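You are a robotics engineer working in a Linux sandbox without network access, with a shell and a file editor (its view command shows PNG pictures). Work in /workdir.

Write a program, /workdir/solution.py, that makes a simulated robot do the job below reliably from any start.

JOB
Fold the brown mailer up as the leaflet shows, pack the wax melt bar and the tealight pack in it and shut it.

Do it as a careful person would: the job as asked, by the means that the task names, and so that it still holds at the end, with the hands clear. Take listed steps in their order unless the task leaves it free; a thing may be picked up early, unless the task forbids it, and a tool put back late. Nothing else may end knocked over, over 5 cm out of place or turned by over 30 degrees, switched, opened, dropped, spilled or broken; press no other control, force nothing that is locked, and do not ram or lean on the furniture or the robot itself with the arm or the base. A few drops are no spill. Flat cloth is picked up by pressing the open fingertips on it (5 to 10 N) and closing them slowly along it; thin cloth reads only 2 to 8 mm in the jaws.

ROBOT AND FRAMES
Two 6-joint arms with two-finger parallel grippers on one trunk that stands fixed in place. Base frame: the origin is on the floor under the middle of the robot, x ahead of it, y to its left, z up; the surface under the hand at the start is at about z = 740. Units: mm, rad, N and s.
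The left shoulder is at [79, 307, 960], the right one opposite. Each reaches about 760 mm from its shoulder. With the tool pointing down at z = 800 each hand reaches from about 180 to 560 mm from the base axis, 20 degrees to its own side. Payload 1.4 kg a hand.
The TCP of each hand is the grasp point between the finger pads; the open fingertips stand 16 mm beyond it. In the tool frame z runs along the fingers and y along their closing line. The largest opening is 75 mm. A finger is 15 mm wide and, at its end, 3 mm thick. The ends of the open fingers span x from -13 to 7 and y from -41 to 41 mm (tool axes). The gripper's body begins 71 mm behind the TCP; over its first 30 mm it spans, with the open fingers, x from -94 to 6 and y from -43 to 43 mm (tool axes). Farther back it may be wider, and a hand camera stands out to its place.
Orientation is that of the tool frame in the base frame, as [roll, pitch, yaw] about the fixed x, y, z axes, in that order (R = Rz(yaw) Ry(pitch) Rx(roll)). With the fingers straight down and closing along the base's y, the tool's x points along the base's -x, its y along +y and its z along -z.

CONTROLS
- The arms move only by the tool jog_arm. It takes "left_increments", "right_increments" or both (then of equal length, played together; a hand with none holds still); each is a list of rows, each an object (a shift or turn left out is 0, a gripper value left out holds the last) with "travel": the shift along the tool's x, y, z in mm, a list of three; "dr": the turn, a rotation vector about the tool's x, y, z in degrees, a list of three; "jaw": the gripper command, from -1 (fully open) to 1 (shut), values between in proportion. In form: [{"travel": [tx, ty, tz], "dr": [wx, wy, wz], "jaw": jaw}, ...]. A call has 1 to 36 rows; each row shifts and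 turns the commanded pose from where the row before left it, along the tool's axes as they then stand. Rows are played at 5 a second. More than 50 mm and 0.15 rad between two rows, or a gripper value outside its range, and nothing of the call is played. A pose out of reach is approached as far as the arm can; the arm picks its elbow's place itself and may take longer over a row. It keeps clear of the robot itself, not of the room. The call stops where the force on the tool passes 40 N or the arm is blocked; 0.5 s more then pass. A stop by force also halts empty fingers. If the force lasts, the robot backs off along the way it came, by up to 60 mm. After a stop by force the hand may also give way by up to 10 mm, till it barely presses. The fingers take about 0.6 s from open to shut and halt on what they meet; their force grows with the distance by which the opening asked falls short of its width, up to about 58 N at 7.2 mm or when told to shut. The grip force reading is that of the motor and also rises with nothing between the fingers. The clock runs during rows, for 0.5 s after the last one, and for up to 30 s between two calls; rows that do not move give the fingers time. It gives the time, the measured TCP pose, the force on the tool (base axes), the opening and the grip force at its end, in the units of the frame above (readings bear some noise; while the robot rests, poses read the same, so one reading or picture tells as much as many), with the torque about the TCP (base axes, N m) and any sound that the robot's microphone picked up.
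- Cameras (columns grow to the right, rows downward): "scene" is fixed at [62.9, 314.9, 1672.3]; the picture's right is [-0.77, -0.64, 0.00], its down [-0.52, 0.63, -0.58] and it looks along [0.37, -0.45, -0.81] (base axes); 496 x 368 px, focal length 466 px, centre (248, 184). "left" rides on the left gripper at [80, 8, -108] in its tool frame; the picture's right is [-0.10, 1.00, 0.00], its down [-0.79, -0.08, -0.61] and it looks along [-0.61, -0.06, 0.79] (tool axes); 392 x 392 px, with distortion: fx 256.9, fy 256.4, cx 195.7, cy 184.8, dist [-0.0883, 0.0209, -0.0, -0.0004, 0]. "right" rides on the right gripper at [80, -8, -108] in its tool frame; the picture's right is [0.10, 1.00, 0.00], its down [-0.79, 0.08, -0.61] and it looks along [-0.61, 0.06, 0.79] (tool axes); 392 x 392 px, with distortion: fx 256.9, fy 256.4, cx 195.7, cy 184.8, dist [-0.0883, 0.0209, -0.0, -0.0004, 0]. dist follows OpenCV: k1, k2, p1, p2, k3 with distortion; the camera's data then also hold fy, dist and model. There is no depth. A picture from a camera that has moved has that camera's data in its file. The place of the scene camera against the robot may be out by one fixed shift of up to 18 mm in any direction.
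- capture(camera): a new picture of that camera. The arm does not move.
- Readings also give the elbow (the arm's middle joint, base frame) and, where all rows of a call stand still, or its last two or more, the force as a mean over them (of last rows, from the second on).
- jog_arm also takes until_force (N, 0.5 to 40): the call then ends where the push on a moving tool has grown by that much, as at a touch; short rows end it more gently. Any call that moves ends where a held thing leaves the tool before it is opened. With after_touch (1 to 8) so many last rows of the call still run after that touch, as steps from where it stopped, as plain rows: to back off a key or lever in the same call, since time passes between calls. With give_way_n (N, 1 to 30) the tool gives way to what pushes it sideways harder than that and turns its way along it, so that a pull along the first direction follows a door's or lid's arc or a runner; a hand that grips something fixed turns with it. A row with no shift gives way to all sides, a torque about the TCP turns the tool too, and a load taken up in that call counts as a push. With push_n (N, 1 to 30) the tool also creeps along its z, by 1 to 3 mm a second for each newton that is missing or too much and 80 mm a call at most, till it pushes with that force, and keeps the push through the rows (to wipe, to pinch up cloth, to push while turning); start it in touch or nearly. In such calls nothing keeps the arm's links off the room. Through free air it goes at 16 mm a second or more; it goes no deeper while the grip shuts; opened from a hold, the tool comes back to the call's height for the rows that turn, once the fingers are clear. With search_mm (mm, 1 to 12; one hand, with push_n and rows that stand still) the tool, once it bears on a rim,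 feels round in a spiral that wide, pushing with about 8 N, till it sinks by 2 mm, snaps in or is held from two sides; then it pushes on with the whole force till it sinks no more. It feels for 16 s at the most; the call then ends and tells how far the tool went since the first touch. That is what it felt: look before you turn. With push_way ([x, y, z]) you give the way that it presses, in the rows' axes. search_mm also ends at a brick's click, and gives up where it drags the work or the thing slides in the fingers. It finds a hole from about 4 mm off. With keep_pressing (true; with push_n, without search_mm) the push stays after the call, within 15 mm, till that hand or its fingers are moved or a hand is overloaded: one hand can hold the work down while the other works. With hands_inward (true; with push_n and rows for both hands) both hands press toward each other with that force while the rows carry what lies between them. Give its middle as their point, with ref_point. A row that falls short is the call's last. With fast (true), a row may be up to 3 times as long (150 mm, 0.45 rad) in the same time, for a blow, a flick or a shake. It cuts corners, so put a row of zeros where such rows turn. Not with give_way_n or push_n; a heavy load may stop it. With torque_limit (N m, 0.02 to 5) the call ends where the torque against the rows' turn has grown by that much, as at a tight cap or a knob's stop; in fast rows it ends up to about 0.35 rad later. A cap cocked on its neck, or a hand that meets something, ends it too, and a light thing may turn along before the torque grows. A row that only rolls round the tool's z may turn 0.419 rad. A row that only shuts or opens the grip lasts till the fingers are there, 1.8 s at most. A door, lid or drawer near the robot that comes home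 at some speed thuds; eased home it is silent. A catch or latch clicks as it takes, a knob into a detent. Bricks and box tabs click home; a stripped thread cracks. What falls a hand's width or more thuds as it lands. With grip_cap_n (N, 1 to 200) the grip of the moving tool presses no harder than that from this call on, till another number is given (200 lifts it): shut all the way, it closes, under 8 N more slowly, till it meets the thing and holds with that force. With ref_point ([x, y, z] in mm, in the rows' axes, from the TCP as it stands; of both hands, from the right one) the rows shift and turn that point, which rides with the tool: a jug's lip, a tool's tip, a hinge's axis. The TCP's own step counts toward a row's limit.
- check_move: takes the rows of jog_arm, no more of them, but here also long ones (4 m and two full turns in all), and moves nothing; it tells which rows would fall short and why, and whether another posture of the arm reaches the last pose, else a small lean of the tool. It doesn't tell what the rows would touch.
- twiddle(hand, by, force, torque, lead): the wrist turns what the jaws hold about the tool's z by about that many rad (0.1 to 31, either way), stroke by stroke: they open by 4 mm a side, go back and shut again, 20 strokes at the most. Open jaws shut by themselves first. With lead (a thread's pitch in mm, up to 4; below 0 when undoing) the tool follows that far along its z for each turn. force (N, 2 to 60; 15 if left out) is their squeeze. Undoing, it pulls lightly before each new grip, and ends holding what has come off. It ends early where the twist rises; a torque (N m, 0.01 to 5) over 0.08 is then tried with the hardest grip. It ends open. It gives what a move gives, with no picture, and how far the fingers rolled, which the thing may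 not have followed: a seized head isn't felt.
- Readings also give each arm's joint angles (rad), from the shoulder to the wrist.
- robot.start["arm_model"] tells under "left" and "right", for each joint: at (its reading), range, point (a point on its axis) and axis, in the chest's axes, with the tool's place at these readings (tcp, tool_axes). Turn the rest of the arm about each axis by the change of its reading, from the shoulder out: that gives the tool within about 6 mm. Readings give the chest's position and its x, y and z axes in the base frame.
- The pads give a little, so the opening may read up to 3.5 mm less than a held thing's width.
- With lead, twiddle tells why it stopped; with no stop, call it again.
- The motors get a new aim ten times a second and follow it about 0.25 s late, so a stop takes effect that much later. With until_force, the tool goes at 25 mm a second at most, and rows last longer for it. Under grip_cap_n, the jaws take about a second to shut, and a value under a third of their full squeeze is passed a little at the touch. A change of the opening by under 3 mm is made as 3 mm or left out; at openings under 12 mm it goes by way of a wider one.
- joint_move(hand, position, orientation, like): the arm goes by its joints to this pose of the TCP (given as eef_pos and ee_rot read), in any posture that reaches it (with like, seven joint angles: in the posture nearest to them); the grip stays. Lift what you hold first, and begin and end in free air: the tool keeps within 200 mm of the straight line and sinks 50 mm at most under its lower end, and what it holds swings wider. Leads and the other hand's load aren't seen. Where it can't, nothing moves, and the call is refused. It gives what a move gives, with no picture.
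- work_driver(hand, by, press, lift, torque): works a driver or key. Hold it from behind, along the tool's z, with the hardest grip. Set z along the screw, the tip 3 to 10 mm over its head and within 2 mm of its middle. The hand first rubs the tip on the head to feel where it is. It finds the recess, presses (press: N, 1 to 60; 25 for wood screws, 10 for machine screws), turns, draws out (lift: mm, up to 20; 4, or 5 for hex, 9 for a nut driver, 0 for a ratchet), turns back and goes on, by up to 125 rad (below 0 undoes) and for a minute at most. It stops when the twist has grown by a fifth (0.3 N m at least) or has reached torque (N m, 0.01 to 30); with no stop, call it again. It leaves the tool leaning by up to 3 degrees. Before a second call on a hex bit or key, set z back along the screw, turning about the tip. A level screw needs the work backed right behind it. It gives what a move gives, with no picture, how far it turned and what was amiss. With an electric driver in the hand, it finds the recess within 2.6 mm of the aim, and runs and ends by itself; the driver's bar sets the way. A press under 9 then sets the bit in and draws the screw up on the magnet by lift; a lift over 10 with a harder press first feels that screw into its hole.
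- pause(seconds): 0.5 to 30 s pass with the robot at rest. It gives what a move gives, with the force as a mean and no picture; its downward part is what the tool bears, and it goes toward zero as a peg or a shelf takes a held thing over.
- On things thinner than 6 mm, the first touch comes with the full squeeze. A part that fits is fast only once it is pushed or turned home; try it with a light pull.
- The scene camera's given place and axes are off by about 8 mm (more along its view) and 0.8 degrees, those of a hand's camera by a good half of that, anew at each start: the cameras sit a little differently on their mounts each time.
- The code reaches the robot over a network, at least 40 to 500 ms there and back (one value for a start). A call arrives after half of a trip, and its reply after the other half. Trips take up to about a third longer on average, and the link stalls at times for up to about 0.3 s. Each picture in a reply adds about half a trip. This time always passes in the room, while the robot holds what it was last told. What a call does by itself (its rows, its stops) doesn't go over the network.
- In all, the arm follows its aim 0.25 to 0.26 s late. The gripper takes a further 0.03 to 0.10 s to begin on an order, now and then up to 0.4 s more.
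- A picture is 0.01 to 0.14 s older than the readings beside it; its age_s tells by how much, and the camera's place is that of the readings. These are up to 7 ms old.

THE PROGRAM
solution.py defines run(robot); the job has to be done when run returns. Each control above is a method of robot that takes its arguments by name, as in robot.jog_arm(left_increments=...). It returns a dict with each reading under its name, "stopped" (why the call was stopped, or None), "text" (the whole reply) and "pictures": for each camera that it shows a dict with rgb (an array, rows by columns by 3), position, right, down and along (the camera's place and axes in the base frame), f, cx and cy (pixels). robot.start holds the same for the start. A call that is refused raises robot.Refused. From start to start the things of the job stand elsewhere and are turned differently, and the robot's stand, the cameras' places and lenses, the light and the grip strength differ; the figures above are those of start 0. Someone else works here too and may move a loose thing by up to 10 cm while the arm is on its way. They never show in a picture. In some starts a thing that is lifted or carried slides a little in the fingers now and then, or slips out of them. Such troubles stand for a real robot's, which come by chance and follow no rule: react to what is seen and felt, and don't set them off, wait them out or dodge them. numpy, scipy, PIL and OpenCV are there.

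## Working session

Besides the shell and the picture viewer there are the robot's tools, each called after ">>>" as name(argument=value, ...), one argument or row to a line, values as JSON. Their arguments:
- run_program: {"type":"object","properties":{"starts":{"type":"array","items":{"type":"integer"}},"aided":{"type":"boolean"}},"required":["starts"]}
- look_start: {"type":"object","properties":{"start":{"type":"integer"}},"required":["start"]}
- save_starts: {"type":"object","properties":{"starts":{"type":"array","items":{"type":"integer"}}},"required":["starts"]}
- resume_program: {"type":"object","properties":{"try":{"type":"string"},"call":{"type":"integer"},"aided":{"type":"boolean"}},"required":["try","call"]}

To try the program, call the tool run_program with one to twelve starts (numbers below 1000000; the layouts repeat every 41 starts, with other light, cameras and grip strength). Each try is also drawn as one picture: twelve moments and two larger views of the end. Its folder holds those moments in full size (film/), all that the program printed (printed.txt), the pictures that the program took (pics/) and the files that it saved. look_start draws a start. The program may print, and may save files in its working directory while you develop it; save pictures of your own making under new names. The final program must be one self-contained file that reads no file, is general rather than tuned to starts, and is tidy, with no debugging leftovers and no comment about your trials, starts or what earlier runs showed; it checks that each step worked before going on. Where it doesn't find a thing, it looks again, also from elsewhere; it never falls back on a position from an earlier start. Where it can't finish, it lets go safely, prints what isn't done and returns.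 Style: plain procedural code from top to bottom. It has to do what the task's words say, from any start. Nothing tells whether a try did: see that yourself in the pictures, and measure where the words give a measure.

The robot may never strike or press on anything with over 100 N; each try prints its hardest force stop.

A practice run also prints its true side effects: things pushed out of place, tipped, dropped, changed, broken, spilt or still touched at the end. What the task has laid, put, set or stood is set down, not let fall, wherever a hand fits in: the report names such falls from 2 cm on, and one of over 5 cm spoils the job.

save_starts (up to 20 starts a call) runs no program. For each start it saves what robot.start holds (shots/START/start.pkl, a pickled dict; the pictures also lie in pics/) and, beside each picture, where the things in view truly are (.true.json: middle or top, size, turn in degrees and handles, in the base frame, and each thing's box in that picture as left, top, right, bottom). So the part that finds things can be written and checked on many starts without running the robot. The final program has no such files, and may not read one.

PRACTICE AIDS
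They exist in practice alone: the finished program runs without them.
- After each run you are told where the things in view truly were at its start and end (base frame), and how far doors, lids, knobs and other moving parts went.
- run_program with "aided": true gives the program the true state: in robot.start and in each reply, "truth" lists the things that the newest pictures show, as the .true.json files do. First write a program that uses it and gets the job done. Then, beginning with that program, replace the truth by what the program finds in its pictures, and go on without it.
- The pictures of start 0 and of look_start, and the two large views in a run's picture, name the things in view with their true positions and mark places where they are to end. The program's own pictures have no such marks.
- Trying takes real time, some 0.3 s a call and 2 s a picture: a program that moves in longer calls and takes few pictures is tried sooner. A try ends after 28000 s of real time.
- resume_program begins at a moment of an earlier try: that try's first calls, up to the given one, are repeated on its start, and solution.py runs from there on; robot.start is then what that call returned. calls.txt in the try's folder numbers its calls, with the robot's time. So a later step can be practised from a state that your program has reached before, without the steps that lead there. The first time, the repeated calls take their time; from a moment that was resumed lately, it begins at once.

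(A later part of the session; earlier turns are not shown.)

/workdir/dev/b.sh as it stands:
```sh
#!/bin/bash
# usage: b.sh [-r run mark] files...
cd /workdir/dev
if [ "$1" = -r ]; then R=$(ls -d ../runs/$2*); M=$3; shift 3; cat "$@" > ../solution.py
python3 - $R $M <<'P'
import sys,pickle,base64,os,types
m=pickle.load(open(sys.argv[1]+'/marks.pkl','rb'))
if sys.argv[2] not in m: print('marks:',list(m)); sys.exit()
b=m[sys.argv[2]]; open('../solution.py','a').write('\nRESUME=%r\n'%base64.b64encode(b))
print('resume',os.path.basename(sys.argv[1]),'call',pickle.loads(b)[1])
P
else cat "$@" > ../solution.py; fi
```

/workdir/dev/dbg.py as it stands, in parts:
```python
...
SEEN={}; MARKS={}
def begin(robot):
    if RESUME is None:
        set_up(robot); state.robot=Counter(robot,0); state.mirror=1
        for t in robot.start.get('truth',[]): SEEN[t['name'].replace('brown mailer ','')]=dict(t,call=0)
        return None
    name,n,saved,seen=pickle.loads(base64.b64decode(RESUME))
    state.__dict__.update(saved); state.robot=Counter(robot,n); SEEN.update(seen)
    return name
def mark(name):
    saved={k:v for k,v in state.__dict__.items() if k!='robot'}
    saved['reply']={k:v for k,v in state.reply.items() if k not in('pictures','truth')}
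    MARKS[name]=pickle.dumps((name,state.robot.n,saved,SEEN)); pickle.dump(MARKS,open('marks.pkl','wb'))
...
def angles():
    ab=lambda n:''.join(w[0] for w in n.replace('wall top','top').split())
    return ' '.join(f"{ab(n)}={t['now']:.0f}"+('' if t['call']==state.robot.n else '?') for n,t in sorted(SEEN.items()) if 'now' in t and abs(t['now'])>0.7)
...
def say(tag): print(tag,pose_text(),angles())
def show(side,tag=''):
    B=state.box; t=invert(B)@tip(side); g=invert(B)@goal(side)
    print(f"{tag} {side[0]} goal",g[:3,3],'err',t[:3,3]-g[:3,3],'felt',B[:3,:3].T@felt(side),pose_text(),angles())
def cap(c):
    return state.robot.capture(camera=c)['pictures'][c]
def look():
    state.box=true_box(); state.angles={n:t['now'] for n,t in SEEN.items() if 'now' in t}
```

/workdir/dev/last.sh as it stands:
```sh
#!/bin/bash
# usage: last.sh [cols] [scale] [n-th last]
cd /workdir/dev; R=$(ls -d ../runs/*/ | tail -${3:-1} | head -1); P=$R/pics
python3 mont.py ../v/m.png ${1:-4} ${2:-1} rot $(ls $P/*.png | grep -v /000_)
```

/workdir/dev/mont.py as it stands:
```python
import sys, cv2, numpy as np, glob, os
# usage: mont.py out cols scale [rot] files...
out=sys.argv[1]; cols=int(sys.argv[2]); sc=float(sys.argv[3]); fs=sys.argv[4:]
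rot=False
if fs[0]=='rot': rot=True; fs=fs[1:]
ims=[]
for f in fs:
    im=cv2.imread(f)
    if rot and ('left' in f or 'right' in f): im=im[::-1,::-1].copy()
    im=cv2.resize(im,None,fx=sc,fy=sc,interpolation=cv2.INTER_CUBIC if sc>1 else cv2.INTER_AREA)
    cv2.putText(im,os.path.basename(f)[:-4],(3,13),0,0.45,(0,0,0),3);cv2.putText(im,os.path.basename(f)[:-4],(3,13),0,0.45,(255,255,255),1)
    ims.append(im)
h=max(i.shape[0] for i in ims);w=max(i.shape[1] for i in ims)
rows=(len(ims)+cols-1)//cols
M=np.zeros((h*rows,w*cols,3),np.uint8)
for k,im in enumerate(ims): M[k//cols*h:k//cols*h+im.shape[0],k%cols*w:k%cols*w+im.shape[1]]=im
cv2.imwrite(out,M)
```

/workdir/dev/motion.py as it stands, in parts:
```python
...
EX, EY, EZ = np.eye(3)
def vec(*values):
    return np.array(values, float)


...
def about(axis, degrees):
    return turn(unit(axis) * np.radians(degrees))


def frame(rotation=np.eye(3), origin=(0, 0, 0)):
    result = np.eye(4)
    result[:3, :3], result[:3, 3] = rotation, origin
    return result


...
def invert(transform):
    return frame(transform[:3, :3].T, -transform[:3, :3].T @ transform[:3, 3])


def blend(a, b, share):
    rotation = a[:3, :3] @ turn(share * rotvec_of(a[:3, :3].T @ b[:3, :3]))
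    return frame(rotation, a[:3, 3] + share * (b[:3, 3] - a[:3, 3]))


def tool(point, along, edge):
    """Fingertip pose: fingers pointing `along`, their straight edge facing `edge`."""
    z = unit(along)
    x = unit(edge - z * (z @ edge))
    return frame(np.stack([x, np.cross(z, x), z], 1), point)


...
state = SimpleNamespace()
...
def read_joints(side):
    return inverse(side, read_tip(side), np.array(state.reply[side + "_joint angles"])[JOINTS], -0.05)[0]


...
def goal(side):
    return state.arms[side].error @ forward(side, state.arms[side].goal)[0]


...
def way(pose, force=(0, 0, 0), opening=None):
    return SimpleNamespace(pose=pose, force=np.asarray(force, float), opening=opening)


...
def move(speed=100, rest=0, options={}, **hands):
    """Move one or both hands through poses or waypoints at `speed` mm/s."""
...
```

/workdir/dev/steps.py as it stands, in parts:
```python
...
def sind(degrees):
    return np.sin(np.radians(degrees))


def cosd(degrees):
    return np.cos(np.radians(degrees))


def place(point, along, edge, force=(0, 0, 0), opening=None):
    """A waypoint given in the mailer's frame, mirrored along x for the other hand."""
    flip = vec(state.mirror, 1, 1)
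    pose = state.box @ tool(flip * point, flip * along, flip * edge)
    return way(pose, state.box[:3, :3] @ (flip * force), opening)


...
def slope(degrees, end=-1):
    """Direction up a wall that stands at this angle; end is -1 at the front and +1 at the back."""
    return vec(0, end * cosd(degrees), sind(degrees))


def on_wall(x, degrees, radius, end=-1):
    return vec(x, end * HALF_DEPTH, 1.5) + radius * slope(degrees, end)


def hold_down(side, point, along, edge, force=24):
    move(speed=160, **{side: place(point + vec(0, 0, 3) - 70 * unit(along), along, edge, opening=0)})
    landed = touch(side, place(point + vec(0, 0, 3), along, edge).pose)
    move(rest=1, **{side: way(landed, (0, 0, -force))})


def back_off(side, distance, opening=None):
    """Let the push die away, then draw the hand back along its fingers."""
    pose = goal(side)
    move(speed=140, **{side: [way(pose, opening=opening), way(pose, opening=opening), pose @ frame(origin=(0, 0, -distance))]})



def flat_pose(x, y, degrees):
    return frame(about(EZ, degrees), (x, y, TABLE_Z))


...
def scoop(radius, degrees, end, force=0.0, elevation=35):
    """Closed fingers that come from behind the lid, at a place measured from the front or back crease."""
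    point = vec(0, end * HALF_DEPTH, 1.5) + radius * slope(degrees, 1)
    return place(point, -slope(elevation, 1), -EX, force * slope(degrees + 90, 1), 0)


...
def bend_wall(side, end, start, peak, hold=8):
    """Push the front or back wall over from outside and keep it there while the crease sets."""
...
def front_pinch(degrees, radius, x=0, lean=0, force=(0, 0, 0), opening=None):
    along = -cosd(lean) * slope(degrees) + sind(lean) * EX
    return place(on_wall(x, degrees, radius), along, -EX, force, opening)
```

View /workdir/runs/036_start34/film.png

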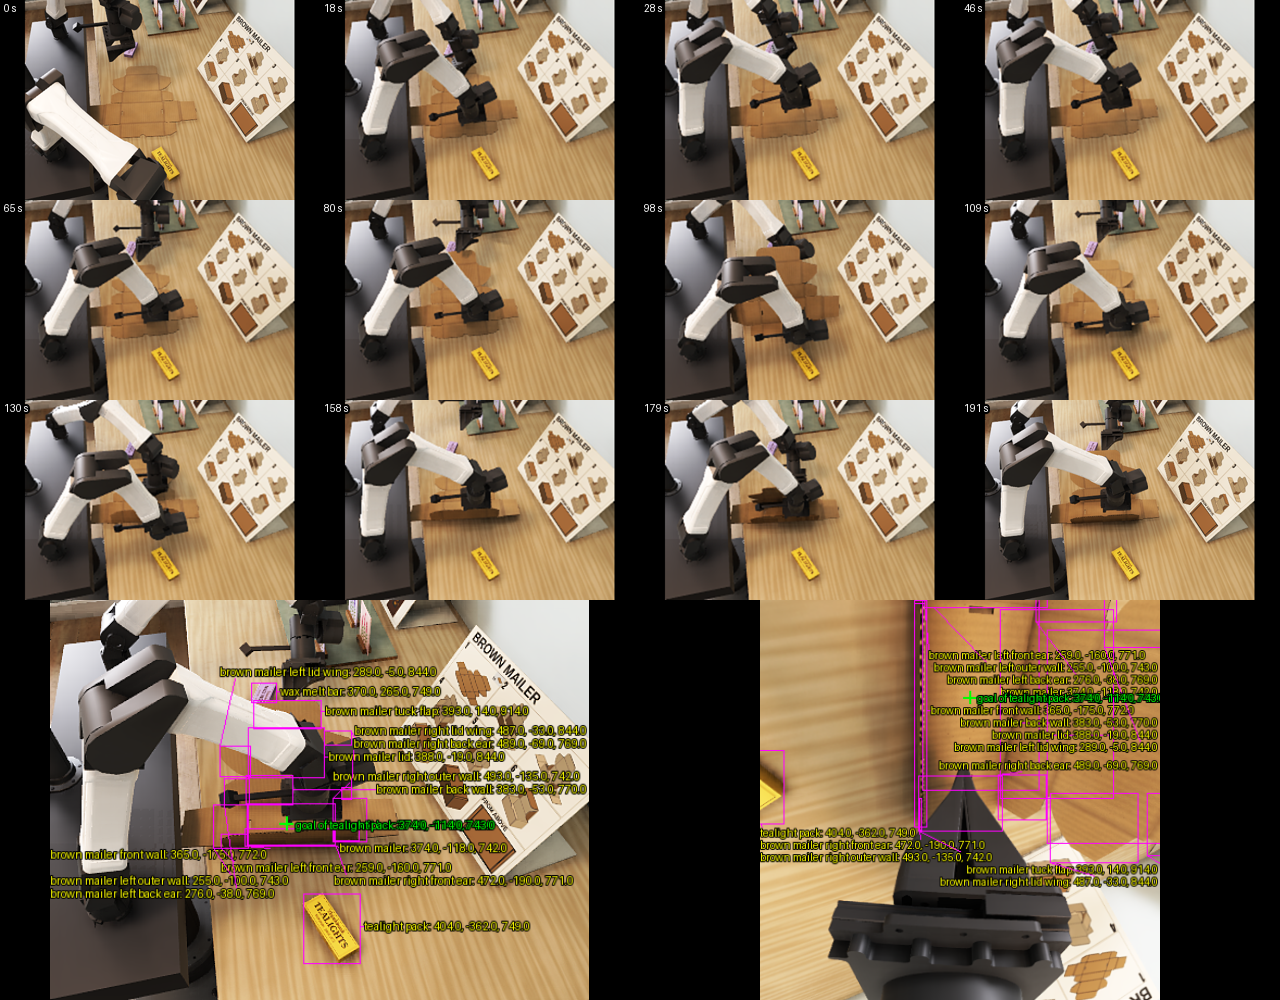

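```bash
cd /workdir/dev; cat >> steps.py <<'E'


def carry_box(side, target, height=3.0):
    """Slide the pinched mailer to another place on the table."""
    grip = invert(state.box) @ goal(side)
    raised = frame(origin=(0, 0, height))
    move(speed=90, **{side: [raised @ blend(state.box, target, share) @ grip for share in np.linspace(0, 1, 7)] + [target @ grip]})
    state.box = target


def pinch_front(side, x, lean, degrees):
    move(speed=150, **{side: [front_pinch(degrees, 130, x, lean, opening=40), front_pinch(degrees, 80, x, lean)]})
    move(speed=60, rest=1, **{side: front_pinch(degrees, 38, x, lean)})
    move(rest=4, **{side: front_pinch(degrees, 38, x, lean, opening=0)})


def let_go(side, distance=70, opening=40):
    pose = goal(side)
    move(speed=120, **{side: [way(pose), way(pose, opening=opening), way(pose), way(pose), pose @ frame(origin=(0, 0, -distance))]})


def side_finger(point, elevation, lean=25, force=(0, 0, 0), gap=0):
    """The inner fingertip of a hand that comes from the side, leaning away from the lid."""
    down = vec(-cosd(elevation), 0, -sind(elevation))
    return place(point + gap / 2 * vec(sind(elevation), 0, -cosd(elevation)), cosd(lean) * down + sind(lean) * EY, -EY, force, gap)


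def push_ear(side, end, wall, peak, hold=8):
    up = slope(wall, end)
    inward = slope(wall + 90, end)

    def finger(degrees, radius=36, force=0.0):
        out, ahead = cosd(degrees) * EX + sind(degrees) * inward, cosd(degrees) * inward - sind(degrees) * EX
        return side_finger(on_wall(84.9, wall, 30, end) + radius * out - 5 * ahead, 32, 26 + 5 * end, -force * EX)

    move(speed=150, **{side: [finger(-10, 85), finger(-16, 50), finger(-20, 36)]})
    say('at ear')
    move(speed=50, **{side: [finger(a, 36, max(0, a - 30) / 25) for a in np.linspace(0, 60, 4)]})
    say('60')
    move(speed=50, **{side: [finger(a, 36, max(0, a - 30) / 25) for a in np.linspace(75, peak, 4)]})
    show(side, 'peak'); cap(side)
    move(rest=hold * 4, **{side: finger(peak, 36, (peak - 30) / 25)})
    say('peak')
    move(speed=90, **{side: [finger(a) for a in np.linspace(peak - 15, 50, 4)] + [finger(30, 80)]})
    say('rest')
E
cat > e19.py <<'E'
def s_end():
    cap('right'); look()
    hold_down('right',vec(0,-10,0),-slope(66),-EX,16)
    move(speed=100,left=[scoop(90,25,1),scoop(55,45,1)])
    bend_wall('left',1,60,146)
    move(speed=120,left=[scoop(90,35,1),scoop(230,25,1)]); back_off('right',110); cap('scene'); say('back')
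def s_turn():
    cap('right'); look()
    pinch_front('right',35,0,state.angles['front wall']); say('pinched')
    w,t=SEEN['wax melt bar'],SEEN['tealight pack']
    y=(w['centre'][1]+t['centre'][1])/2
    move(speed=200,left=tool(vec(330,330,960),vec(0.2,-0.2,-1),-EX))
    carry_box('right',flat_pose(390,y,-62)); say('turned')
    let_go('right')
    move(speed=200,right=tool(vec(330,y-260,900),vec(0.2,0.4,-1),-EX)); cap('left'); cap('right'); look()
    pinch_front('left',-45,30,state.angles['front wall']); say('pinched')
    carry_box('left',flat_pose(385,y,-90)); cap('right'); look(); say('turned')
def s_ears():
    move(rest=2,left=way(goal('left'),(0,0,-14))); cap('right'); look(); say('press')
    push_ear('right',-1,state.angles['front wall'],125)
    cap('right'); look()
    push_ear('right',1,state.angles['back wall'],125)
    cap('right'); cap('left'); cap('scene')
STEPS=[s_end,s_turn,s_ears]
E
cat > loop.py <<'E'
def run(robot):
    name=begin(robot); names=[s.__name__[2:] for s in STEPS]
    for s in STEPS[names.index(name) if name in names else 0:]:
        mark(s.__name__[2:]); s()
    mark('end')
E
./b.sh -r 036_start34 end motion.py dbg.py steps.py e19.py loop.py
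```

```text
resume 036_start34 call 93
```

>>> resume_program(
  try="036_start34",
  call=93,
  aided=true,
)

```text
start 34: the program ran to its end; ended at 288 s after 46 calls; force stops 0; side effects: order box front is still touched; picture: runs/037_start34/film.png
truly, at the start (base frame, mm): brown mailer middle [362.0, -123.0, 741.0], turned -9.0 degrees; wax melt bar middle [370.0, 265.0, 749.0], turned -115.0 degrees; brown mailer inside top [363.0, -119.0, 743.0], turned -9.0 degrees; tealight pack middle [404.0, -362.0, 749.0], turned -70.0 degrees; brown mailer left lid wing middle [289.0, 55.0, 741.0], turned to 0.0 degrees (shut 90.0, open 0.0); brown mailer left back ear middle [268.0, -26.0, 741.0], turned to 0.0 degrees (shut 90.0, open 0.0); brown mailer lid middle [387.0, 40.0, 741.0], turned to -0.0 degrees (shut 90.0, open 0.0); brown mailer back wall middle [375.0, -41.0, 741.0], turned to -0.0 degrees (shut 90.0, open 0.0); brown mailer left outer wall middle [244.0, -104.0, 741.0], turned to -0.0 degrees (shut 90.0, open 0.0); brown mailer left wall top middle [209.0, -99.0, 741.0], turned to -0.0 degrees (shut 90.0, open 0.0); brown mailer tuck flap middle [399.0, 117.0, 741.0], turned to -0.0 degrees (shut 90.0, open 0.0); brown mailer left inner wall middle [176.0, -94.0, 741.0], turned to -0.0 degrees (shut 90.0, open 0.0); brown mailer right lid wing middle [486.0, 24.0, 741.0], turned to 0.0 degrees (shut 90.0, open 0.0); brown mailer left front ear middle [244.0, -187.0, 741.0], turned to -0.0 degrees (shut 90.0, open 0.0); brown mailer right back ear middle [481.0, -59.0, 741.0], turned to 0.0 degrees (shut 90.0, open 0.0); brown mailer front wall middle [350.0, -204.0, 741.0], turned to 0.0 degrees (shut 90.0, open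 0.0)
truly, at the end (base frame, mm): brown mailer middle [388.0, -40.0, 742.0], turned -86.0 degrees; wax melt bar middle [370.0, 265.0, 749.0], turned -115.0 degrees; brown mailer inside top [392.0, -40.0, 743.0], turned -86.0 degrees; tealight pack middle [404.0, -362.0, 749.0], turned -70.0 degrees; brown mailer left front ear middle [323.0, 63.0, 771.0], turned to -1.4 degrees (shut 90.0, open 0.0); brown mailer right wall top middle [398.0, -195.0, 742.0], turned to 0.0 degrees (shut 90.0, open 0.0); brown mailer right inner wall middle [400.0, -229.0, 742.0], turned to -0.0 degrees (shut 90.0, open 0.0); brown mailer front wall middle [330.0, -44.0, 772.0], turned to 78.0 degrees (shut 90.0, open 0.0); brown mailer right outer wall middle [396.0, -160.0, 742.0], turned to 0.4 degrees (shut 90.0, open 0.0); brown mailer right back ear middle [440.0, -128.0, 778.0], turned to 73.5 degrees (shut 90.0, open 0.0); brown mailer left outer wall middle [380.0, 80.0, 743.0], turned to 2.5 degrees (shut 90.0, open 0.0); brown mailer right front ear middle [358.0, -130.0, 776.0], turned to 81.8 degrees (shut 90.0, open 0.0); brown mailer left wall top middle [378.0, 114.0, 744.0], turned to -3.0 degrees (shut 90.0, open 0.0); brown mailer right lid wing middle [499.0, -133.0, 841.0], turned to -0.4 degrees (shut 90.0, open 0.0); brown mailer left back ear middle [446.0, 71.0, 768.0], turned to -0.3 degrees (shut 90.0, open 0.0); brown mailer back wall middle [454.0, -36.0, 770.0], turned to 62.3 degrees (shut 90.0, open 0.0)
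truly, parts that move: brown mailer left lid wing turns from 90 (shut) to 0 (open) degrees: 0 at the start, 0 to 0.3 on the way, 0.3 at the end; brown mailer left back ear turns from 90 (shut) to 0 (open) degrees: 0 at the start, -2.4 to 0 on the way, -0.3 at the end; brown mailer lid turns from 90 (shut) to 0 (open) degrees: -0 at the start, -14.4 to 12.9 on the way, -0.7 at the end; brown mailer back wall turns from 90 (shut) to 0 (open) degrees: -0 at the start, -0 to 126.9 on the way, 62.3 at the end; brown mailer left outer wall turns from 90 (shut) to 0 (open) degrees: -0 at the start, -0 to 3 on the way, 2.5 at the end; brown mailer left wall top turns from 90 (shut) to 0 (open) degrees: -0 at the start, -17.7 to -0 on the way, -3 at the end; brown mailer tuck flap turns from 90 (shut) to 0 (open) degrees: -0 at the start, -1.4 to 4.4 on the way, -1.3 at the end; brown mailer left inner wall turns from 90 (shut) to 0 (open) degrees: -0 at the start, -16.3 to -0 on the way, -2 at the end
behind 8.0 [374 -118 741 y-8 t0] bw=126 fw=76 lbe=-2 lfe=-1 liw=-4? low=2 lt=-4? l=-13 tf=-1
behind 7.2 [374 -118 741 y-8 t0] bw=127 fw=76 lbe=-2 lfe=-1 liw=-4? low=2 lt=-4? l=-14 tf=-1
peak [374 -118 741 y-8 t0] bw=127 fw=76 lbe=-2 lfe=-1 liw=-4? low=2 lt=-4? l=-14 tf=-1
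rest [374 -118 741 y-8 t0] bw=71 fw=76 lbe=-1 lfe=-1 liw=-4? low=2 lt=-4? tf=-1
back [374 -118 742 y-8 t0] bw=71 fw=76 lbe=-1 lfe=-1 liw=-4? low=2 lt=-4? tf=-1
pinched [374 -117 742 y-9 t0] bw=71 fw=76 lbe=-1? lfe=-1 liw=-4? low=2 lt=-4? tf=-1
turned [387 -49 742 y-62 t0] bw=69 fw=76 lbe=-1 lfe=-1 liw=-4? low=2 lt=-4? tf=-1?
pinched [391 -44 742 y-59 t0] bw=68 fw=77 lbe=-1 lfe=-1 liw=-2 low=2 lt=-3 tf=-1?
turned [388 -40 742 y-86 t0] bw=68 fw=78 lbe=-1 lfe=-1 liw=-2 low=2 lt=-3 tf=-1?
press [388 -41 742 y-86 t0] bw=68 fw=78 lbe=-1 lfe=-1 liw=-2 low=2 lt=-3 tf=-1?
at ear [388 -41 742 y-86 t0] bw=68 fw=78 lbe=-1 lfe=-1 liw=-2 low=2 lt=-3 tf=-1?
60 [388 -41 742 y-86 t0] bw=68 fw=78 lbe=-1 lfe=-1 liw=-2? low=2 lt=-3 rfe=61 tf=-1?
peak r goal [ 68.3 -26.2  37.7] err [-8.8 -6.8  3.9] felt [-1.5  0.6 -0.5] [388 -41 742 y-86 t0] bw=68 fw=78 lbe=-1 lfe=-1 liw=-2? low=2 lt=-3 rfe=140 tf=-1?
peak [388 -41 742 y-86 t0] bw=68 fw=78 lbe=-1 lfe=-1 liw=-2? low=2 lt=-3 rfe=140 tf=-1?
rest [388 -41 742 y-86 t0] bw=68 fw=78 lbe=-1 lfe=-1 liw=-2 low=2 lt=-3 rfe=82 tf=-1?
at ear [388 -40 742 y-86 t0] bw=68 fw=78 lbe=-1 lfe=-1 liw=-2? low=2 lt=-3 rbe=-7 rfe=82 tf=-1?
60 [388 -40 743 y-86 t2] bw=74 fw=80 lbe=-1 lfe=-1 liw=-2? low=2 lt=-3 rbe=57 rfe=82 tf=-1?
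peak r goal [68.3 32.7 41.4] err [-13.3  -7.9   6.5] felt [-1.7  1.6 -0.9] [388 -40 742 y-86 t0] bw=63 fw=78 lbe=-1? lfe=-1 liw=-2? low=2 lt=-3 rbe=125 rfe=82 tf=-1?
peak [388 -40 742 y-86 t0] bw=62 fw=78 lbe=-1? lfe=-1 liw=-2? low=2 lt=-3 rbe=125 rfe=82 tf=-1?
rest [388 -40 742 y-86 t0] bw=62 fw=78 lfe=-1 liw=-2? low=2 lt=-3 rbe=74 rfe=82 tf=-1?
```

```bash
cd /workdir/dev; ./last.sh 4 1
```

```text
(no output)
```

View /workdir/v/m.png

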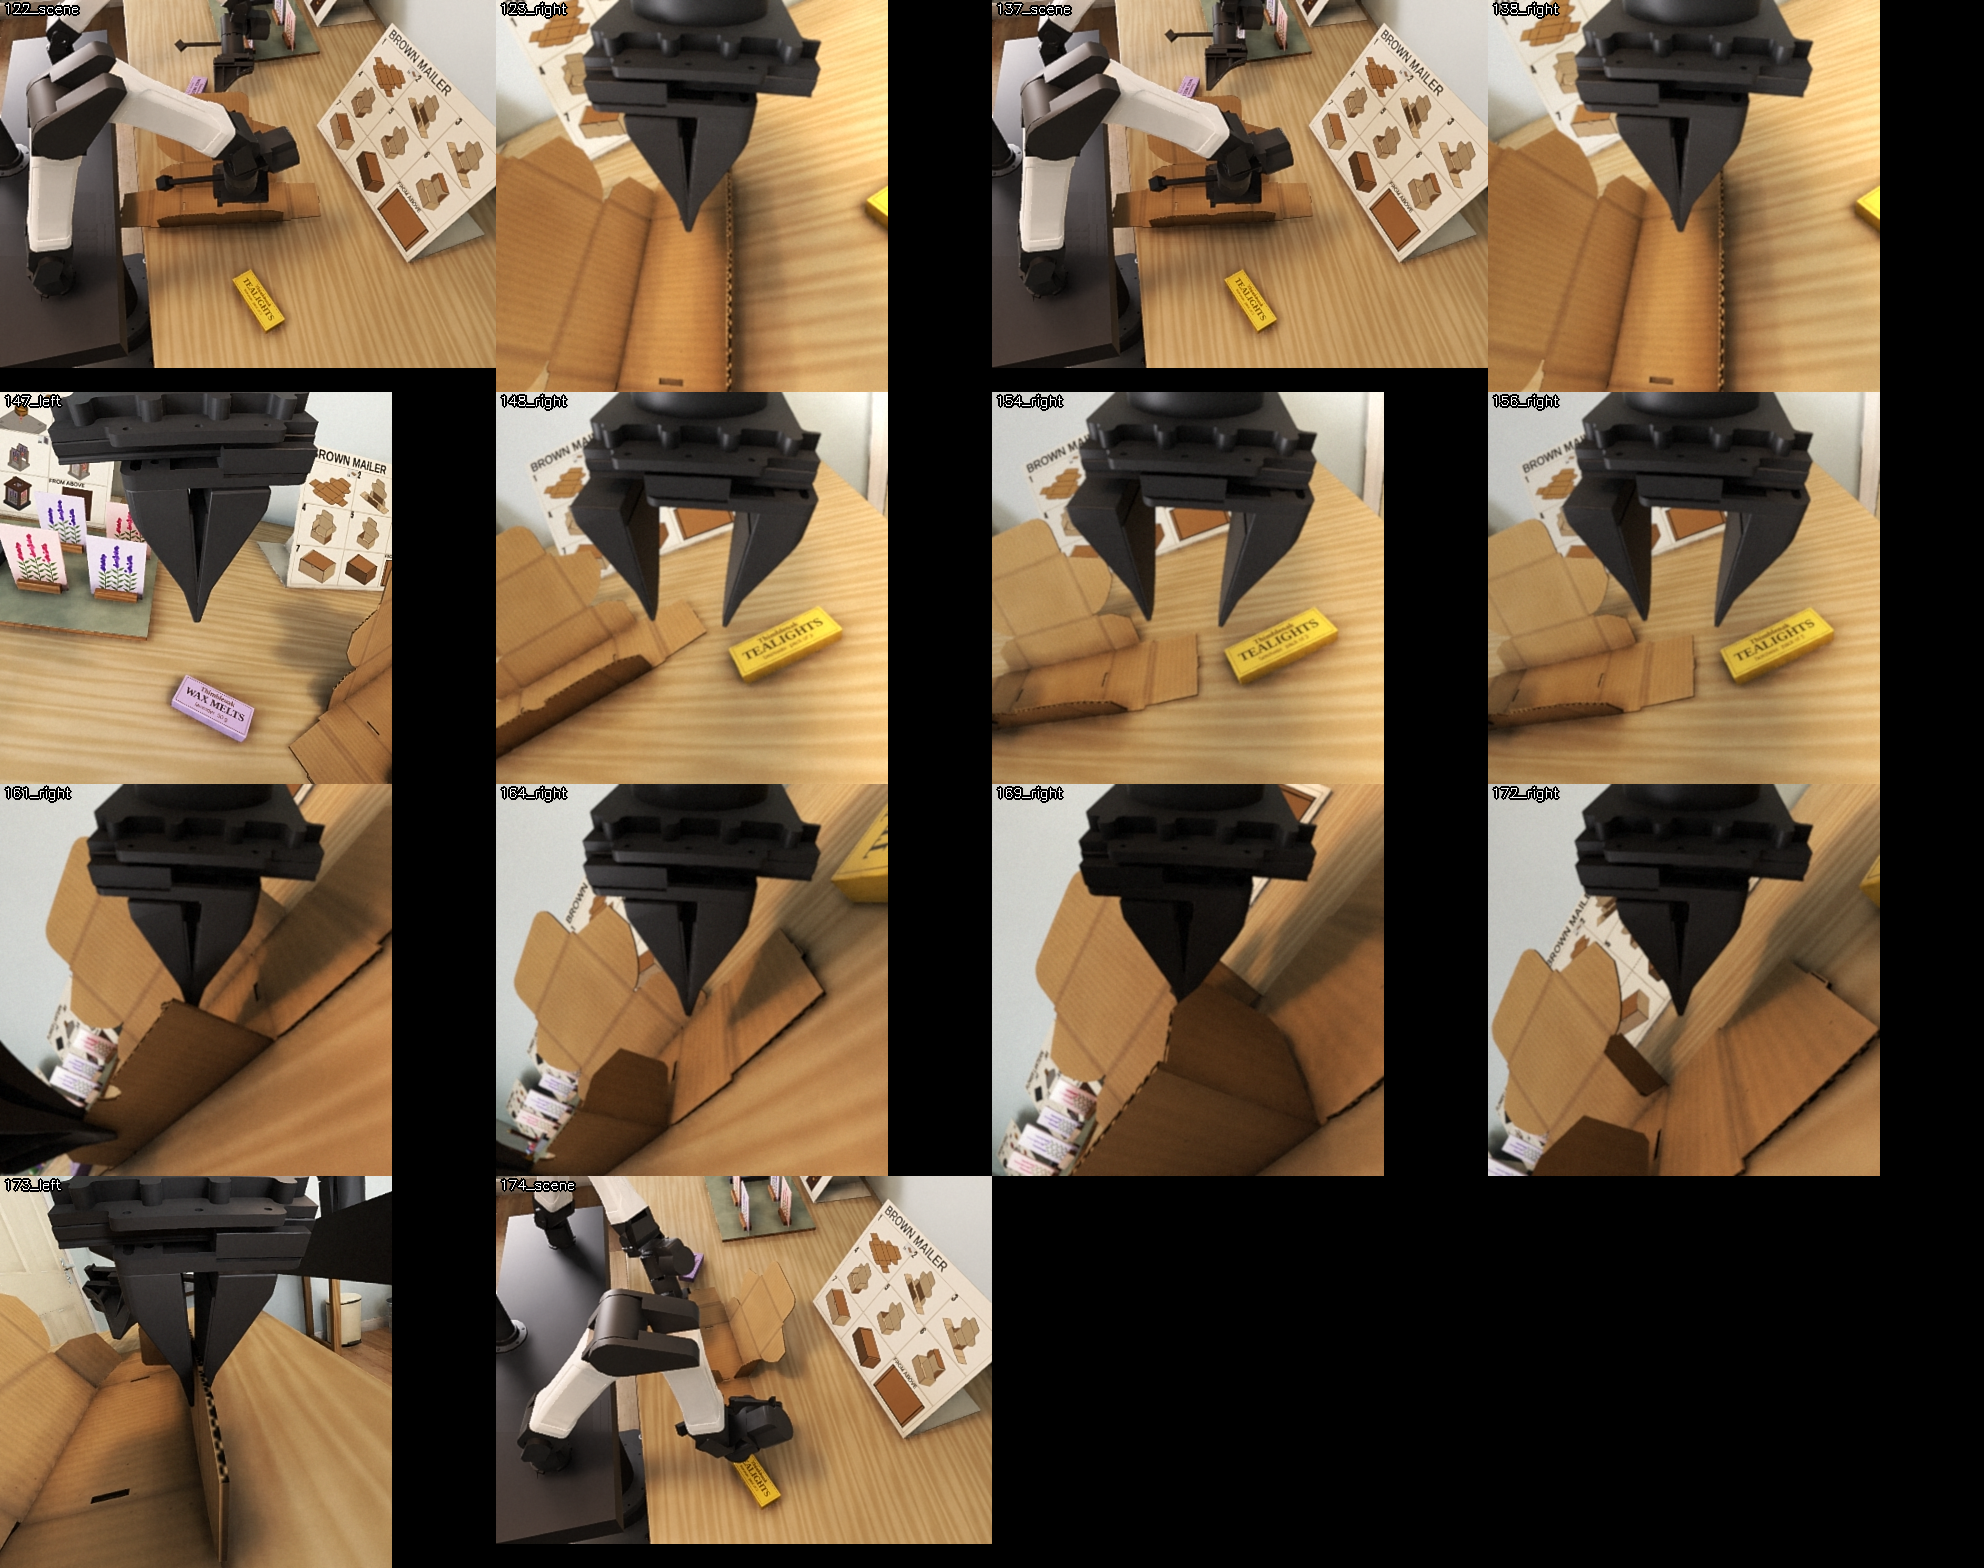

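```bash
cd /workdir/dev; cat >> steps.py <<'E'


def straddle(inner, outer, lean=25, force=(0, 0, 0)):
    """Open fingers with their tips at two places (x, z) of the side wall's cross-section."""
    across = vec(*outer) - inner
    elevation = 90 + np.degrees(np.arctan2(across[1], across[0]))
    return side_finger(vec(inner[0], -4, inner[1]), elevation, lean, force, np.linalg.norm(across))


def roll_side(side, holder):
    held = goal(holder)
    move(speed=120, **{holder: [way(held), way(frame(origin=(0, 0, 32)) @ held)], side: [side_finger(vec(250, 0, 75), 40), side_finger(vec(240, 0, 40), 40)]})
    say('lifted')
    move(speed=70, **{side: [side_finger(vec(234, 0, 14), 40), side_finger(vec(203, 0, 14), 40)]})
    move(speed=60, **{holder: [way(held), way(held, (0, 0, -14))], side: [side_finger(vec(195, 0, 28), 38)]})
    say('scooped')
    move(speed=80, **{side: [side_finger(vec(160, 0, 45), 35), side_finger(vec(120, 0, 48), 35)]})
    say('half')
    move(speed=60, rest=15, **{side: [side_finger(vec(92, 0, 48), 35, force=(-3, 0, 0))]})
    show(side, 'up'); cap(side)
    move(speed=80, **{side: [side_finger(vec(98, 0, 70), 35, gap=20), side_finger(vec(95, 0, 95), 35, gap=60), straddle((48, 101), (91, 40), force=(-2, 0, 0))]})
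    show(side, 'over'); cap(side)
    move(speed=50, **{side: [straddle((39, 70), (91, 38), force=(-1, 0, -2))]})
    show(side, 'level'); cap(side)
    move(speed=40, **{side: [straddle((43, 46), (91, 30), force=(0, 0, -3))]})
    show(side, '30'); cap(side)
    move(speed=40, **{side: [straddle((58, 29), (91, 24), force=(0, 0, -3))]})
    show(side, '60'); cap(side)
    move(speed=30, rest=4, **{side: [straddle((85, 24), (85.1, 24))]})
    show(side, 'shut'); print(state.reply['text'][-700:]); cap(side)
E
cat > e20.py <<'E'
def s_end():
    cap('right'); look()
    roll_side('right','left')
def s_open():
    let_go('right',80); say('open'); cap('right'); cap('left')
STEPS=[s_end,s_open]
E
./b.sh -r 037_start34 end motion.py dbg.py steps.py e20.py loop.py
```

```text
resume 037_start34 call 139
```

>>> resume_program(
  try="037_start34",
  call=139,
  aided=true,
)

```text
start 34: the program ran to its end; ended at 320 s after 20 calls; force stops 0; side effects: order box front is still touched; picture: runs/038_start34/film.png
truly, at the start (base frame, mm): brown mailer middle [362.0, -123.0, 741.0], turned -9.0 degrees; wax melt bar middle [370.0, 265.0, 749.0], turned -115.0 degrees; brown mailer inside top [363.0, -119.0, 743.0], turned -9.0 degrees; tealight pack middle [404.0, -362.0, 749.0], turned -70.0 degrees; brown mailer left lid wing middle [289.0, 55.0, 741.0], turned to 0.0 degrees (shut 90.0, open 0.0); brown mailer left back ear middle [268.0, -26.0, 741.0], turned to 0.0 degrees (shut 90.0, open 0.0); brown mailer lid middle [387.0, 40.0, 741.0], turned to -0.0 degrees (shut 90.0, open 0.0); brown mailer back wall middle [375.0, -41.0, 741.0], turned to -0.0 degrees (shut 90.0, open 0.0); brown mailer left outer wall middle [244.0,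 -104.0, 741.0], turned to -0.0 degrees (shut 90.0, open 0.0); brown mailer left wall top middle [209.0, -99.0, 741.0], turned to -0.0 degrees (shut 90.0, open 0.0); brown mailer tuck flap middle [399.0, 117.0, 741.0], turned to -0.0 degrees (shut 90.0, open 0.0); brown mailer left inner wall middle [176.0, -94.0, 741.0], turned to -0.0 degrees (shut 90.0, open 0.0); brown mailer right lid wing middle [486.0, 24.0, 741.0], turned to 0.0 degrees (shut 90.0, open 0.0); brown mailer left front ear middle [244.0, -187.0, 741.0], turned to -0.0 degrees (shut 90.0, open 0.0); brown mailer right back ear middle [481.0, -59.0, 741.0], turned to 0.0 degrees (shut 90.0, open 0.0); brown mailer front wall middle [350.0, -204.0, 741.0], turned to 0.0 degrees (shut 90.0, open 0.0)
truly, at the end (base frame, mm): brown mailer middle [384.0, -28.0, 742.0], turned -86.0 degrees; brown mailer inside top [388.0, -28.0, 743.0], turned -86.0 degrees; tealight pack middle [404.0, -362.0, 749.0], turned -70.0 degrees; brown mailer left front ear middle [318.0, 74.0, 771.0], turned to -1.3 degrees (shut 90.0, open 0.0); brown mailer right inner wall middle [392.0, -128.0, 812.0], turned to 60.6 degrees (shut 90.0, open 0.0); brown mailer front wall middle [327.0, -33.0, 772.0], turned to 79.3 degrees (shut 90.0, open 0.0); brown mailer right front ear middle [356.0, -119.0, 775.0], turned to 81.8 degrees (shut 90.0, open 0.0); brown mailer right wall top middle [394.0, -156.0, 794.0], turned to 40.6 degrees (shut 90.0, open 0.0); brown mailer left outer wall middle [375.0, 91.0, 743.0], turned to 2.5 degrees (shut 90.0, open 0.0); brown mailer right outer wall middle [393.0, -136.0, 766.0], turned to 51.4 degrees (shut 90.0, open 0.0); brown mailer right back ear middle [437.0, -116.0, 778.0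], turned to 73.5 degrees (shut 90.0, open 0.0); brown mailer left back ear middle [441.0, 84.0, 768.0], turned to -0.2 degrees (shut 90.0, open 0.0); brown mailer back wall middle [450.0, -23.0, 770.0], turned to 62.7 degrees (shut 90.0, open 0.0); brown mailer left inner wall middle [370.0, 160.0, 743.0], turned to -2.0 degrees (shut 90.0, open 0.0); brown mailer right lid wing middle [496.0, -120.0, 841.0], turned to -0.4 degrees (shut 90.0, open 0.0); brown mailer lid middle [488.0, -20.0, 842.0], turned to -0.7 degrees (shut 90.0, open 0.0)
truly, parts that move: brown mailer left lid wing turns from 90 (shut) to 0 (open) degrees: 0 at the start, 0 to 0.3 on the way, 0.3 at the end; brown mailer left back ear turns from 90 (shut) to 0 (open) degrees: 0 at the start, -2.4 to 0 on the way, -0.2 at the end; brown mailer lid turns from 90 (shut) to 0 (open) degrees: -0 at the start, -14.4 to -0 on the way, -0.7 at the end; brown mailer back wall turns from 90 (shut) to 0 (open) degrees: -0 at the start, -0 to 126.9 on the way, 62.7 at the end; brown mailer left outer wall turns from 90 (shut) to 0 (open) degrees: -0 at the start, -0 to 2.5 on the way, 2.5 at the end; brown mailer left wall top turns from 90 (shut) to 0 (open) degrees: -0 at the start, -4.3 to -0 on the way, -3 at the end; brown mailer tuck flap turns from 90 (shut) to 0 (open) degrees: -0 at the start, -1.4 to -0 on the way, -1.3 at the end; brown mailer left inner wall turns from 90 (shut) to 0 (open) degrees: -0 at the start, -3 to -0 on the way, -2 at the end
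lifted [386 -43 760 y-87 t18] bw=62 fw=78? lfe=-1 liw=-2 low=2 lt=-4 rbe=73 rfe=82 tf=-1?
scooped [383 -28 742 y-85 t0] bw=62 fw=78? lfe=-1 liw=-2 low=2 lt=-3 rbe=73 rfe=82 riw=6 row=6 rt=6 tf=-1?
half [384 -27 742 y-85 t0] bw=62 fw=78? lfe=-1 liw=-2 low=2 lt=-3 rbe=73 rfe=82 riw=5 row=45 rt=5 tf=-1?
up r goal [92. -0. 48.] err [-6.7 -5.1  7. ] felt [-3.2  1.4 -1.7] [384 -27 742 y-85 t0] bw=62 fw=78? lfe=-1 liw=-2 low=2 lt=-3 rbe=85 rfe=87 riw=1 row=82 rt=1 tf=-1?
over r goal [69.5 -4.  70.5] err [-1.  -6.1 -0.4] felt [-4.8  2.4 -2. ] [384 -27 742 y-85 t0] bw=62 fw=79 lfe=-1 liw=-2? low=2 lt=-3 rbe=98 rfe=110 riw=13 row=94 rt=25 tf=-1?
level r goal [65. -4. 54.] err [-6.7 -2.3  4.1] felt [ 0.4  0.4 -3.8] [384 -27 741 y-85 t0] bw=62 fw=79 lfe=-1 liw=-2? low=2 lt=-3 rbe=97 rfe=105 riw=25 row=93 rt=59 tf=-1?
30 r goal [67. -4. 38.] err [-5.2 -1.   2.7] felt [-0.1  1.4 -8. ] [384 -27 741 y-85 t0] bw=62 fw=79 lfe=-1 liw=-2? low=2 lt=-3 rbe=89 rfe=89 riw=52 row=88 rt=74 tf=-1?
60 r goal [74.5 -4.  26.5] err [-10.8  -1.8   2.4] felt [ 1.8  1.2 -6. ] [384 -27 742 y-85 t0] bw=62 fw=79 lfe=-1 liw=-2? low=2 lt=-3 rbe=89 rfe=89 riw=79 row=88 rt=73 tf=-1?
shut r goal [85.1 -4.  24. ] err [-13.1  -1.6   2.3] felt [ 2.4  0.6 -1.9] [384 -28 742 y-85 t0] bw=63 fw=80 lfe=-1 liw=-2? low=2 lt=-3 rbe=90 rfe=89 riw=111 row=90 rt=69 tf=-1?
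98, 22.22]
left_ft_torque: [0.22, 0.16, 0.22]
left_opening: 2.1
left_finger_force: 57.0
left_joint angles: [0.833, 0.396, 0.0, 2.246, -0.01, 1.389, -0.733]
left_elbow: [142.0, 210.1, 1204.0]
right_eef_pos: [380.7, -113.4, 780.8]
right_ee_rot: [3.105, 0.442, -3.053]
right_force: [-4.7, -1.0, 0.7]
right_mean force: [-4.32, -0.74, 0.96]
right_ft_torque: [-0.17, -0.08, -0.03]
right_opening: 8.6
right_finger_force: 57.0
right_joint angles: [0.55, 0.447, 0.0, 2.161, 0.119, 1.728, 0.419]
right_elbow: [173.9, -230.1, 1198.0]
right joints allow a turn about the tool's z of: [1.571, -2.618]
chest position: [-0.4, 0.1, 960.1]
chest axes: [[1.0, 0.0, 0.0003], [0.0, 1.0, -0.0001], [-0.0003, 0.0001, 1.0]]
open [384 -28 742 y-86 t0] bw=63 fw=79 lfe=-1 liw=-2 low=2 lt=-3 rbe=74 rfe=82 riw=61 row=51 rt=41 tf=-1?
```

```bash
cd /workdir/dev; P=../runs/038_start34/pics; ls $P/*.png | xargs -n1 basename | tr '\n' ' '; grep -i -n "sound\|click" ../runs/038_start34/printed.txt ../runs/038_start34/calls.txt | head; python3 mont.py ../v/m.png 4 0.8 rot $(ls $P/*.png | grep -v /000_ | tail -8)
```

```text
177_scene.png 178_right.png 184_right.png 187_right.png 189_right.png 191_right.png 193_right.png 195_right.png 197_right.png 198_left.png 
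```

View /workdir/v/m.png

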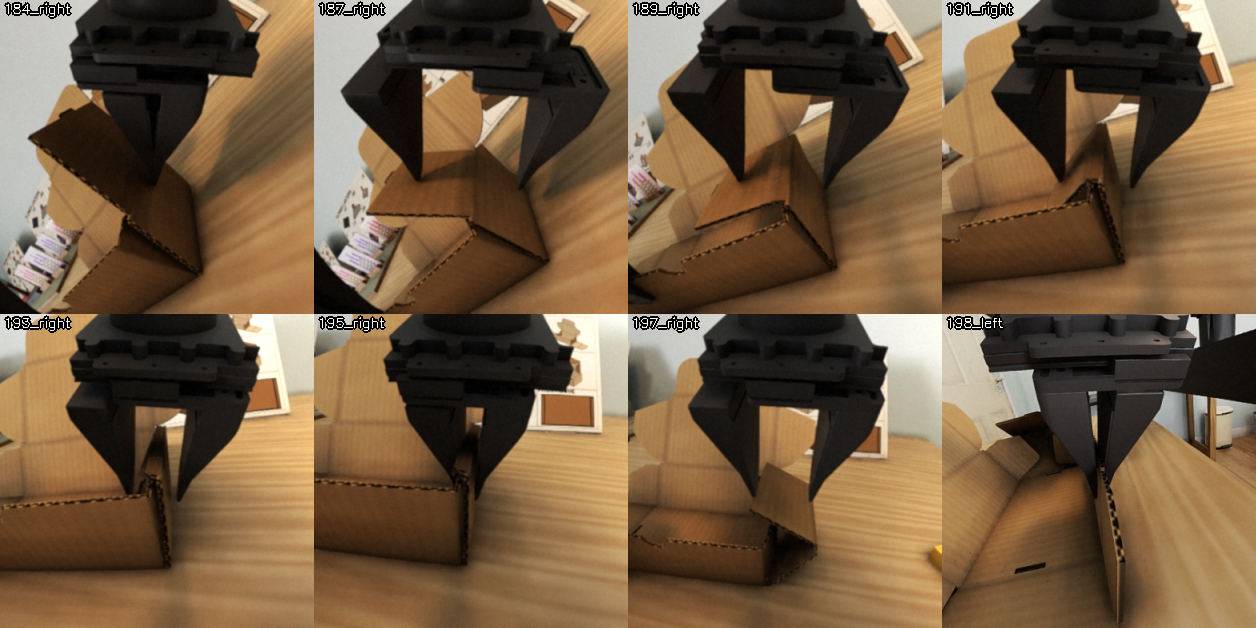

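```bash
cd /workdir/dev; cat > e20.py <<'E'
def snd():
    l=[x for x in state.reply['text'].splitlines() if 'sound' in x.lower() or 'click' in x.lower() or 'heard' in x.lower()]
    if l: print(l)
def s_open():
    cap('right'); look()
    g=goal('right'); state.arms['right'].goal=read_joints('right'); g=goal('right')
    move(rest=4,right=way(g,(0,0,-8),opening=15)); say('loose'); snd(); print(state.reply['right_opening'])
    held=goal('left')
    for a in (6,12):
        H=state.box@frame(origin=(0,-51.5,1.5))@frame(about(EX,-a))@frame(origin=(0,51.5,-1.5))@invert(state.box)
        move(rest=3,left=way(H@held,(0,3,-14))); cap('left'); say('front %d'%a); snd()
    move(rest=4,right=way(g,(0,0,-8),opening=0)); cap('left'); say('shut'); snd()
    move(rest=4,right=way(g,(0,0,-8),opening=15)); cap('left'); say('loose'); snd()
    let_go('left',80)
def s_backw():
    g=goal('right')
    state.mirror=-1
    f=lambda a,F=0: side_finger(on_wall(70,a,45,1)-7*slope(a+90,1),35,0,F*slope(a+90,1))
    move(speed=120,left=[side_finger(vec(170,0,110),50,0),side_finger(vec(170,130,50),35,0),f(40)]); cap('left'); say('behind')
    for a in (70,80,90,97):
        move(speed=40,rest=2,left=f(a,3)); say('back %d'%a); snd()
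    move(rest=4,right=way(g,(0,0,-8),opening=0)); cap('right'); say('shut'); snd()
    move(rest=4,right=way(g,(0,0,-8),opening=25)); cap('right'); say('loose'); snd()
    state.mirror=1
STEPS=[s_open,s_backw]
E
./b.sh -r 038_start34 open motion.py dbg.py steps.py e20.py loop.py
```

```text
resume 038_start34 call 156
```

>>> resume_program(
  try="038_start34",
  call=156,
  aided=true,
)

```text
start 34: the program ran to its end; ended at 351 s after 21 calls; force stops 0; side effects: order box right side is still touched; order box right inner is still touched; order box left dust is still touched; order box left back ear is still touched; picture: runs/039_start34/film.png
truly, at the start (base frame, mm): brown mailer middle [362.0, -123.0, 741.0], turned -9.0 degrees; wax melt bar middle [370.0, 265.0, 749.0], turned -115.0 degrees; brown mailer inside top [363.0, -119.0, 743.0], turned -9.0 degrees; tealight pack middle [404.0, -362.0, 749.0], turned -70.0 degrees; brown mailer left lid wing middle [289.0, 55.0, 741.0], turned to 0.0 degrees (shut 90.0, open 0.0); brown mailer left back ear middle [268.0, -26.0, 741.0], turned to 0.0 degrees (shut 90.0, open 0.0); brown mailer lid middle [387.0, 40.0, 741.0], turned to -0.0 degrees (shut 90.0, open 0.0); brown mailer back wall middle [375.0, -41.0, 741.0], turned to -0.0 degrees (shut 90.0, open 0.0); brown mailer left outer wall middle [244.0, -104.0, 741.0], turned to -0.0 degrees (shut 90.0, open 0.0); brown mailer left wall top middle [209.0, -99.0, 741.0], turned to -0.0 degrees (shut 90.0, open 0.0); brown mailer tuck flap middle [399.0, 117.0, 741.0], turned to -0.0 degrees (shut 90.0, open 0.0); brown mailer left inner wall middle [176.0, -94.0, 741.0], turned to -0.0 degrees (shut 90.0, open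 0.0); brown mailer right lid wing middle [486.0, 24.0, 741.0], turned to 0.0 degrees (shut 90.0, open 0.0); brown mailer left front ear middle [244.0, -187.0, 741.0], turned to -0.0 degrees (shut 90.0, open 0.0); brown mailer right back ear middle [481.0, -59.0, 741.0], turned to 0.0 degrees (shut 90.0, open 0.0); brown mailer front wall middle [350.0, -204.0, 741.0], turned to 0.0 degrees (shut 90.0, open 0.0)
truly, at the end (base frame, mm): brown mailer middle [361.0, -43.0, 746.0], turned -80.0 degrees; wax melt bar middle [370.0, 265.0, 749.0], turned -115.0 degrees; tealight pack middle [404.0, -362.0, 749.0], turned -70.0 degrees; brown mailer right front ear middle [342.0, -134.0, 775.0], turned to 89.5 degrees (shut 90.0, open 0.0); brown mailer left back ear middle [402.0, 71.0, 780.0], turned to 10.9 degrees (shut 90.0, open 0.0); brown mailer right outer wall middle [376.0, -131.0, 773.0], turned to 89.8 degrees (shut 90.0, open 0.0); brown mailer right inner wall middle [374.0, -119.0, 779.0], turned to 112.3 degrees (shut 90.0, open 0.0); brown mailer right wall top middle [376.0, -130.0, 807.0], turned to 53.8 degrees (shut 90.0, open 0.0); brown mailer right back ear middle [418.0, -121.0, 778.0], turned to 89.6 degrees (shut 90.0, open 0.0); brown mailer left lid wing middle [440.0, 67.0, 853.0], turned to 1.9 degrees (shut 90.0, open 0.0); brown mailer left outer wall middle [340.0, 75.0, 751.0], turned to 0.1 degrees (shut 90.0, open 0.0); brown mailer front wall middle [305.0, -54.0, 776.0], turned to 80.7 degrees (shut 90.0, open 0.0); brown mailer left wall top middle [334.0, 110.0, 753.0], turned to -4.5 degrees (shut 90.0, open 0.0); brown mailer back wall middle [425.0, -33.0, 774.0], turned to 65.5 degrees (shut 90.0, open 0.0); brown mailer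 left inner wall middle [328.0, 143.0, 750.0], turned to -3.1 degrees (shut 90.0, open 0.0); brown mailer lid middle [458.0, -31.0, 849.0], turned to 0.4 degrees (shut 90.0, open 0.0)
truly, parts that move: brown mailer left lid wing turns from 90 (shut) to 0 (open) degrees: 0 at the start, 0 to 10.9 on the way, 1.9 at the end; brown mailer left back ear turns from 90 (shut) to 0 (open) degrees: 0 at the start, -0.3 to 20.6 on the way, 10.9 at the end; brown mailer lid turns from 90 (shut) to 0 (open) degrees: -0 at the start, -0.6 to 0.4 on the way, 0.4 at the end; brown mailer back wall turns from 90 (shut) to 0 (open) degrees: -0 at the start, -0 to 65.5 on the way, 65.5 at the end; brown mailer left outer wall turns from 90 (shut) to 0 (open) degrees: -0 at the start, -0 to 2.5 on the way, 0.1 at the end; brown mailer left wall top turns from 90 (shut) to 0 (open) degrees: -0 at the start, -4.5 to -0 on the way, -4.5 at the end; brown mailer tuck flap turns from 90 (shut) to 0 (open) degrees: -0 at the start, -0 to -0 on the way, -0 at the end; brown mailer left inner wall turns from 90 (shut) to 0 (open) degrees: -0 at the start, -3.1 to -0 on the way, -3.1 at the end
loose [384 -28 742 y-85 t0] bw=63 fw=80 lfe=-1 liw=-2? low=2 lt=-3 rbe=90 rfe=89 riw=113 row=90 rt=62 tf=-1?
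14.8
front 6 [384 -28 741 y-85 t0] bw=63 fw=85 lfe=-1 liw=-2? low=2 lt=-3 rbe=90 rfe=90 riw=115 row=90 rt=60 tf=-1?
front 12 [384 -28 741 y-85 t0] bw=63 fw=91 lfe=-1 liw=-2? low=2 lt=-3 rbe=90 rfe=90 riw=116 row=90 rt=60 tf=-1?
shut [384 -28 741 y-85 t0] bw=63 fw=91 lfe=-1 liw=-2? low=2 lt=-3 rbe=90 rfe=90 riw=119 row=90 rt=60 tf=-1?
loose [384 -28 742 y-85 t0] bw=63 fw=91 lfe=-1 liw=-2 low=2 lt=-3 rbe=90 rfe=90 riw=120 row=90 rt=57 tf=-1?
behind [377 -38 742 y-85 t0] bw=63 fw=81 lfe=-1? liw=-2? low=2 lt=-4 rbe=90 rfe=90 riw=118 row=90 rt=57 tf=-1?
back 70 [372 -37 747 y-83 t3] bw=63 fw=81 lbe=2 lfe=-1? liw=-2? llw=3 lt=-4 rbe=90 rfe=90 riw=118 row=90 rt=57 tf=-1?
back 80 [366 -37 748 y-81 t4] bw=63 fw=81 lbe=5 lfe=-1? liw=-2? llw=3 lt=-4 rbe=90 rfe=90 riw=119 row=90 rt=57 tf=-1?
back 90 [363 -37 749 y-79 t5] bw=63 fw=81 lbe=7 lfe=-1? liw=-2? llw=3 lt=-4 rbe=90 rfe=90 riw=120 row=90 rt=58 tf=-1?
back 97 [361 -37 749 y-78 t4] bw=63 fw=81 lbe=8 lfe=-1? liw=-2? llw=4 lt=-4 rbe=90 rfe=90 riw=120 row=90 rt=59 tf=-1?
shut [363 -36 745 y-81 t2] bw=63 fw=81 lbe=21 lfe=-1? liw=-3 llw=11 lt=-4 rbe=90 rfe=90 riw=120 row=90 rt=59 tf=-1?
loose [361 -43 746 y-80 t3] bw=66 fw=81 lbe=11 lfe=-1? liw=-3 llw=2 lt=-4 rbe=90 rfe=90 riw=112 row=90 rt=54 tf=-1?
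```

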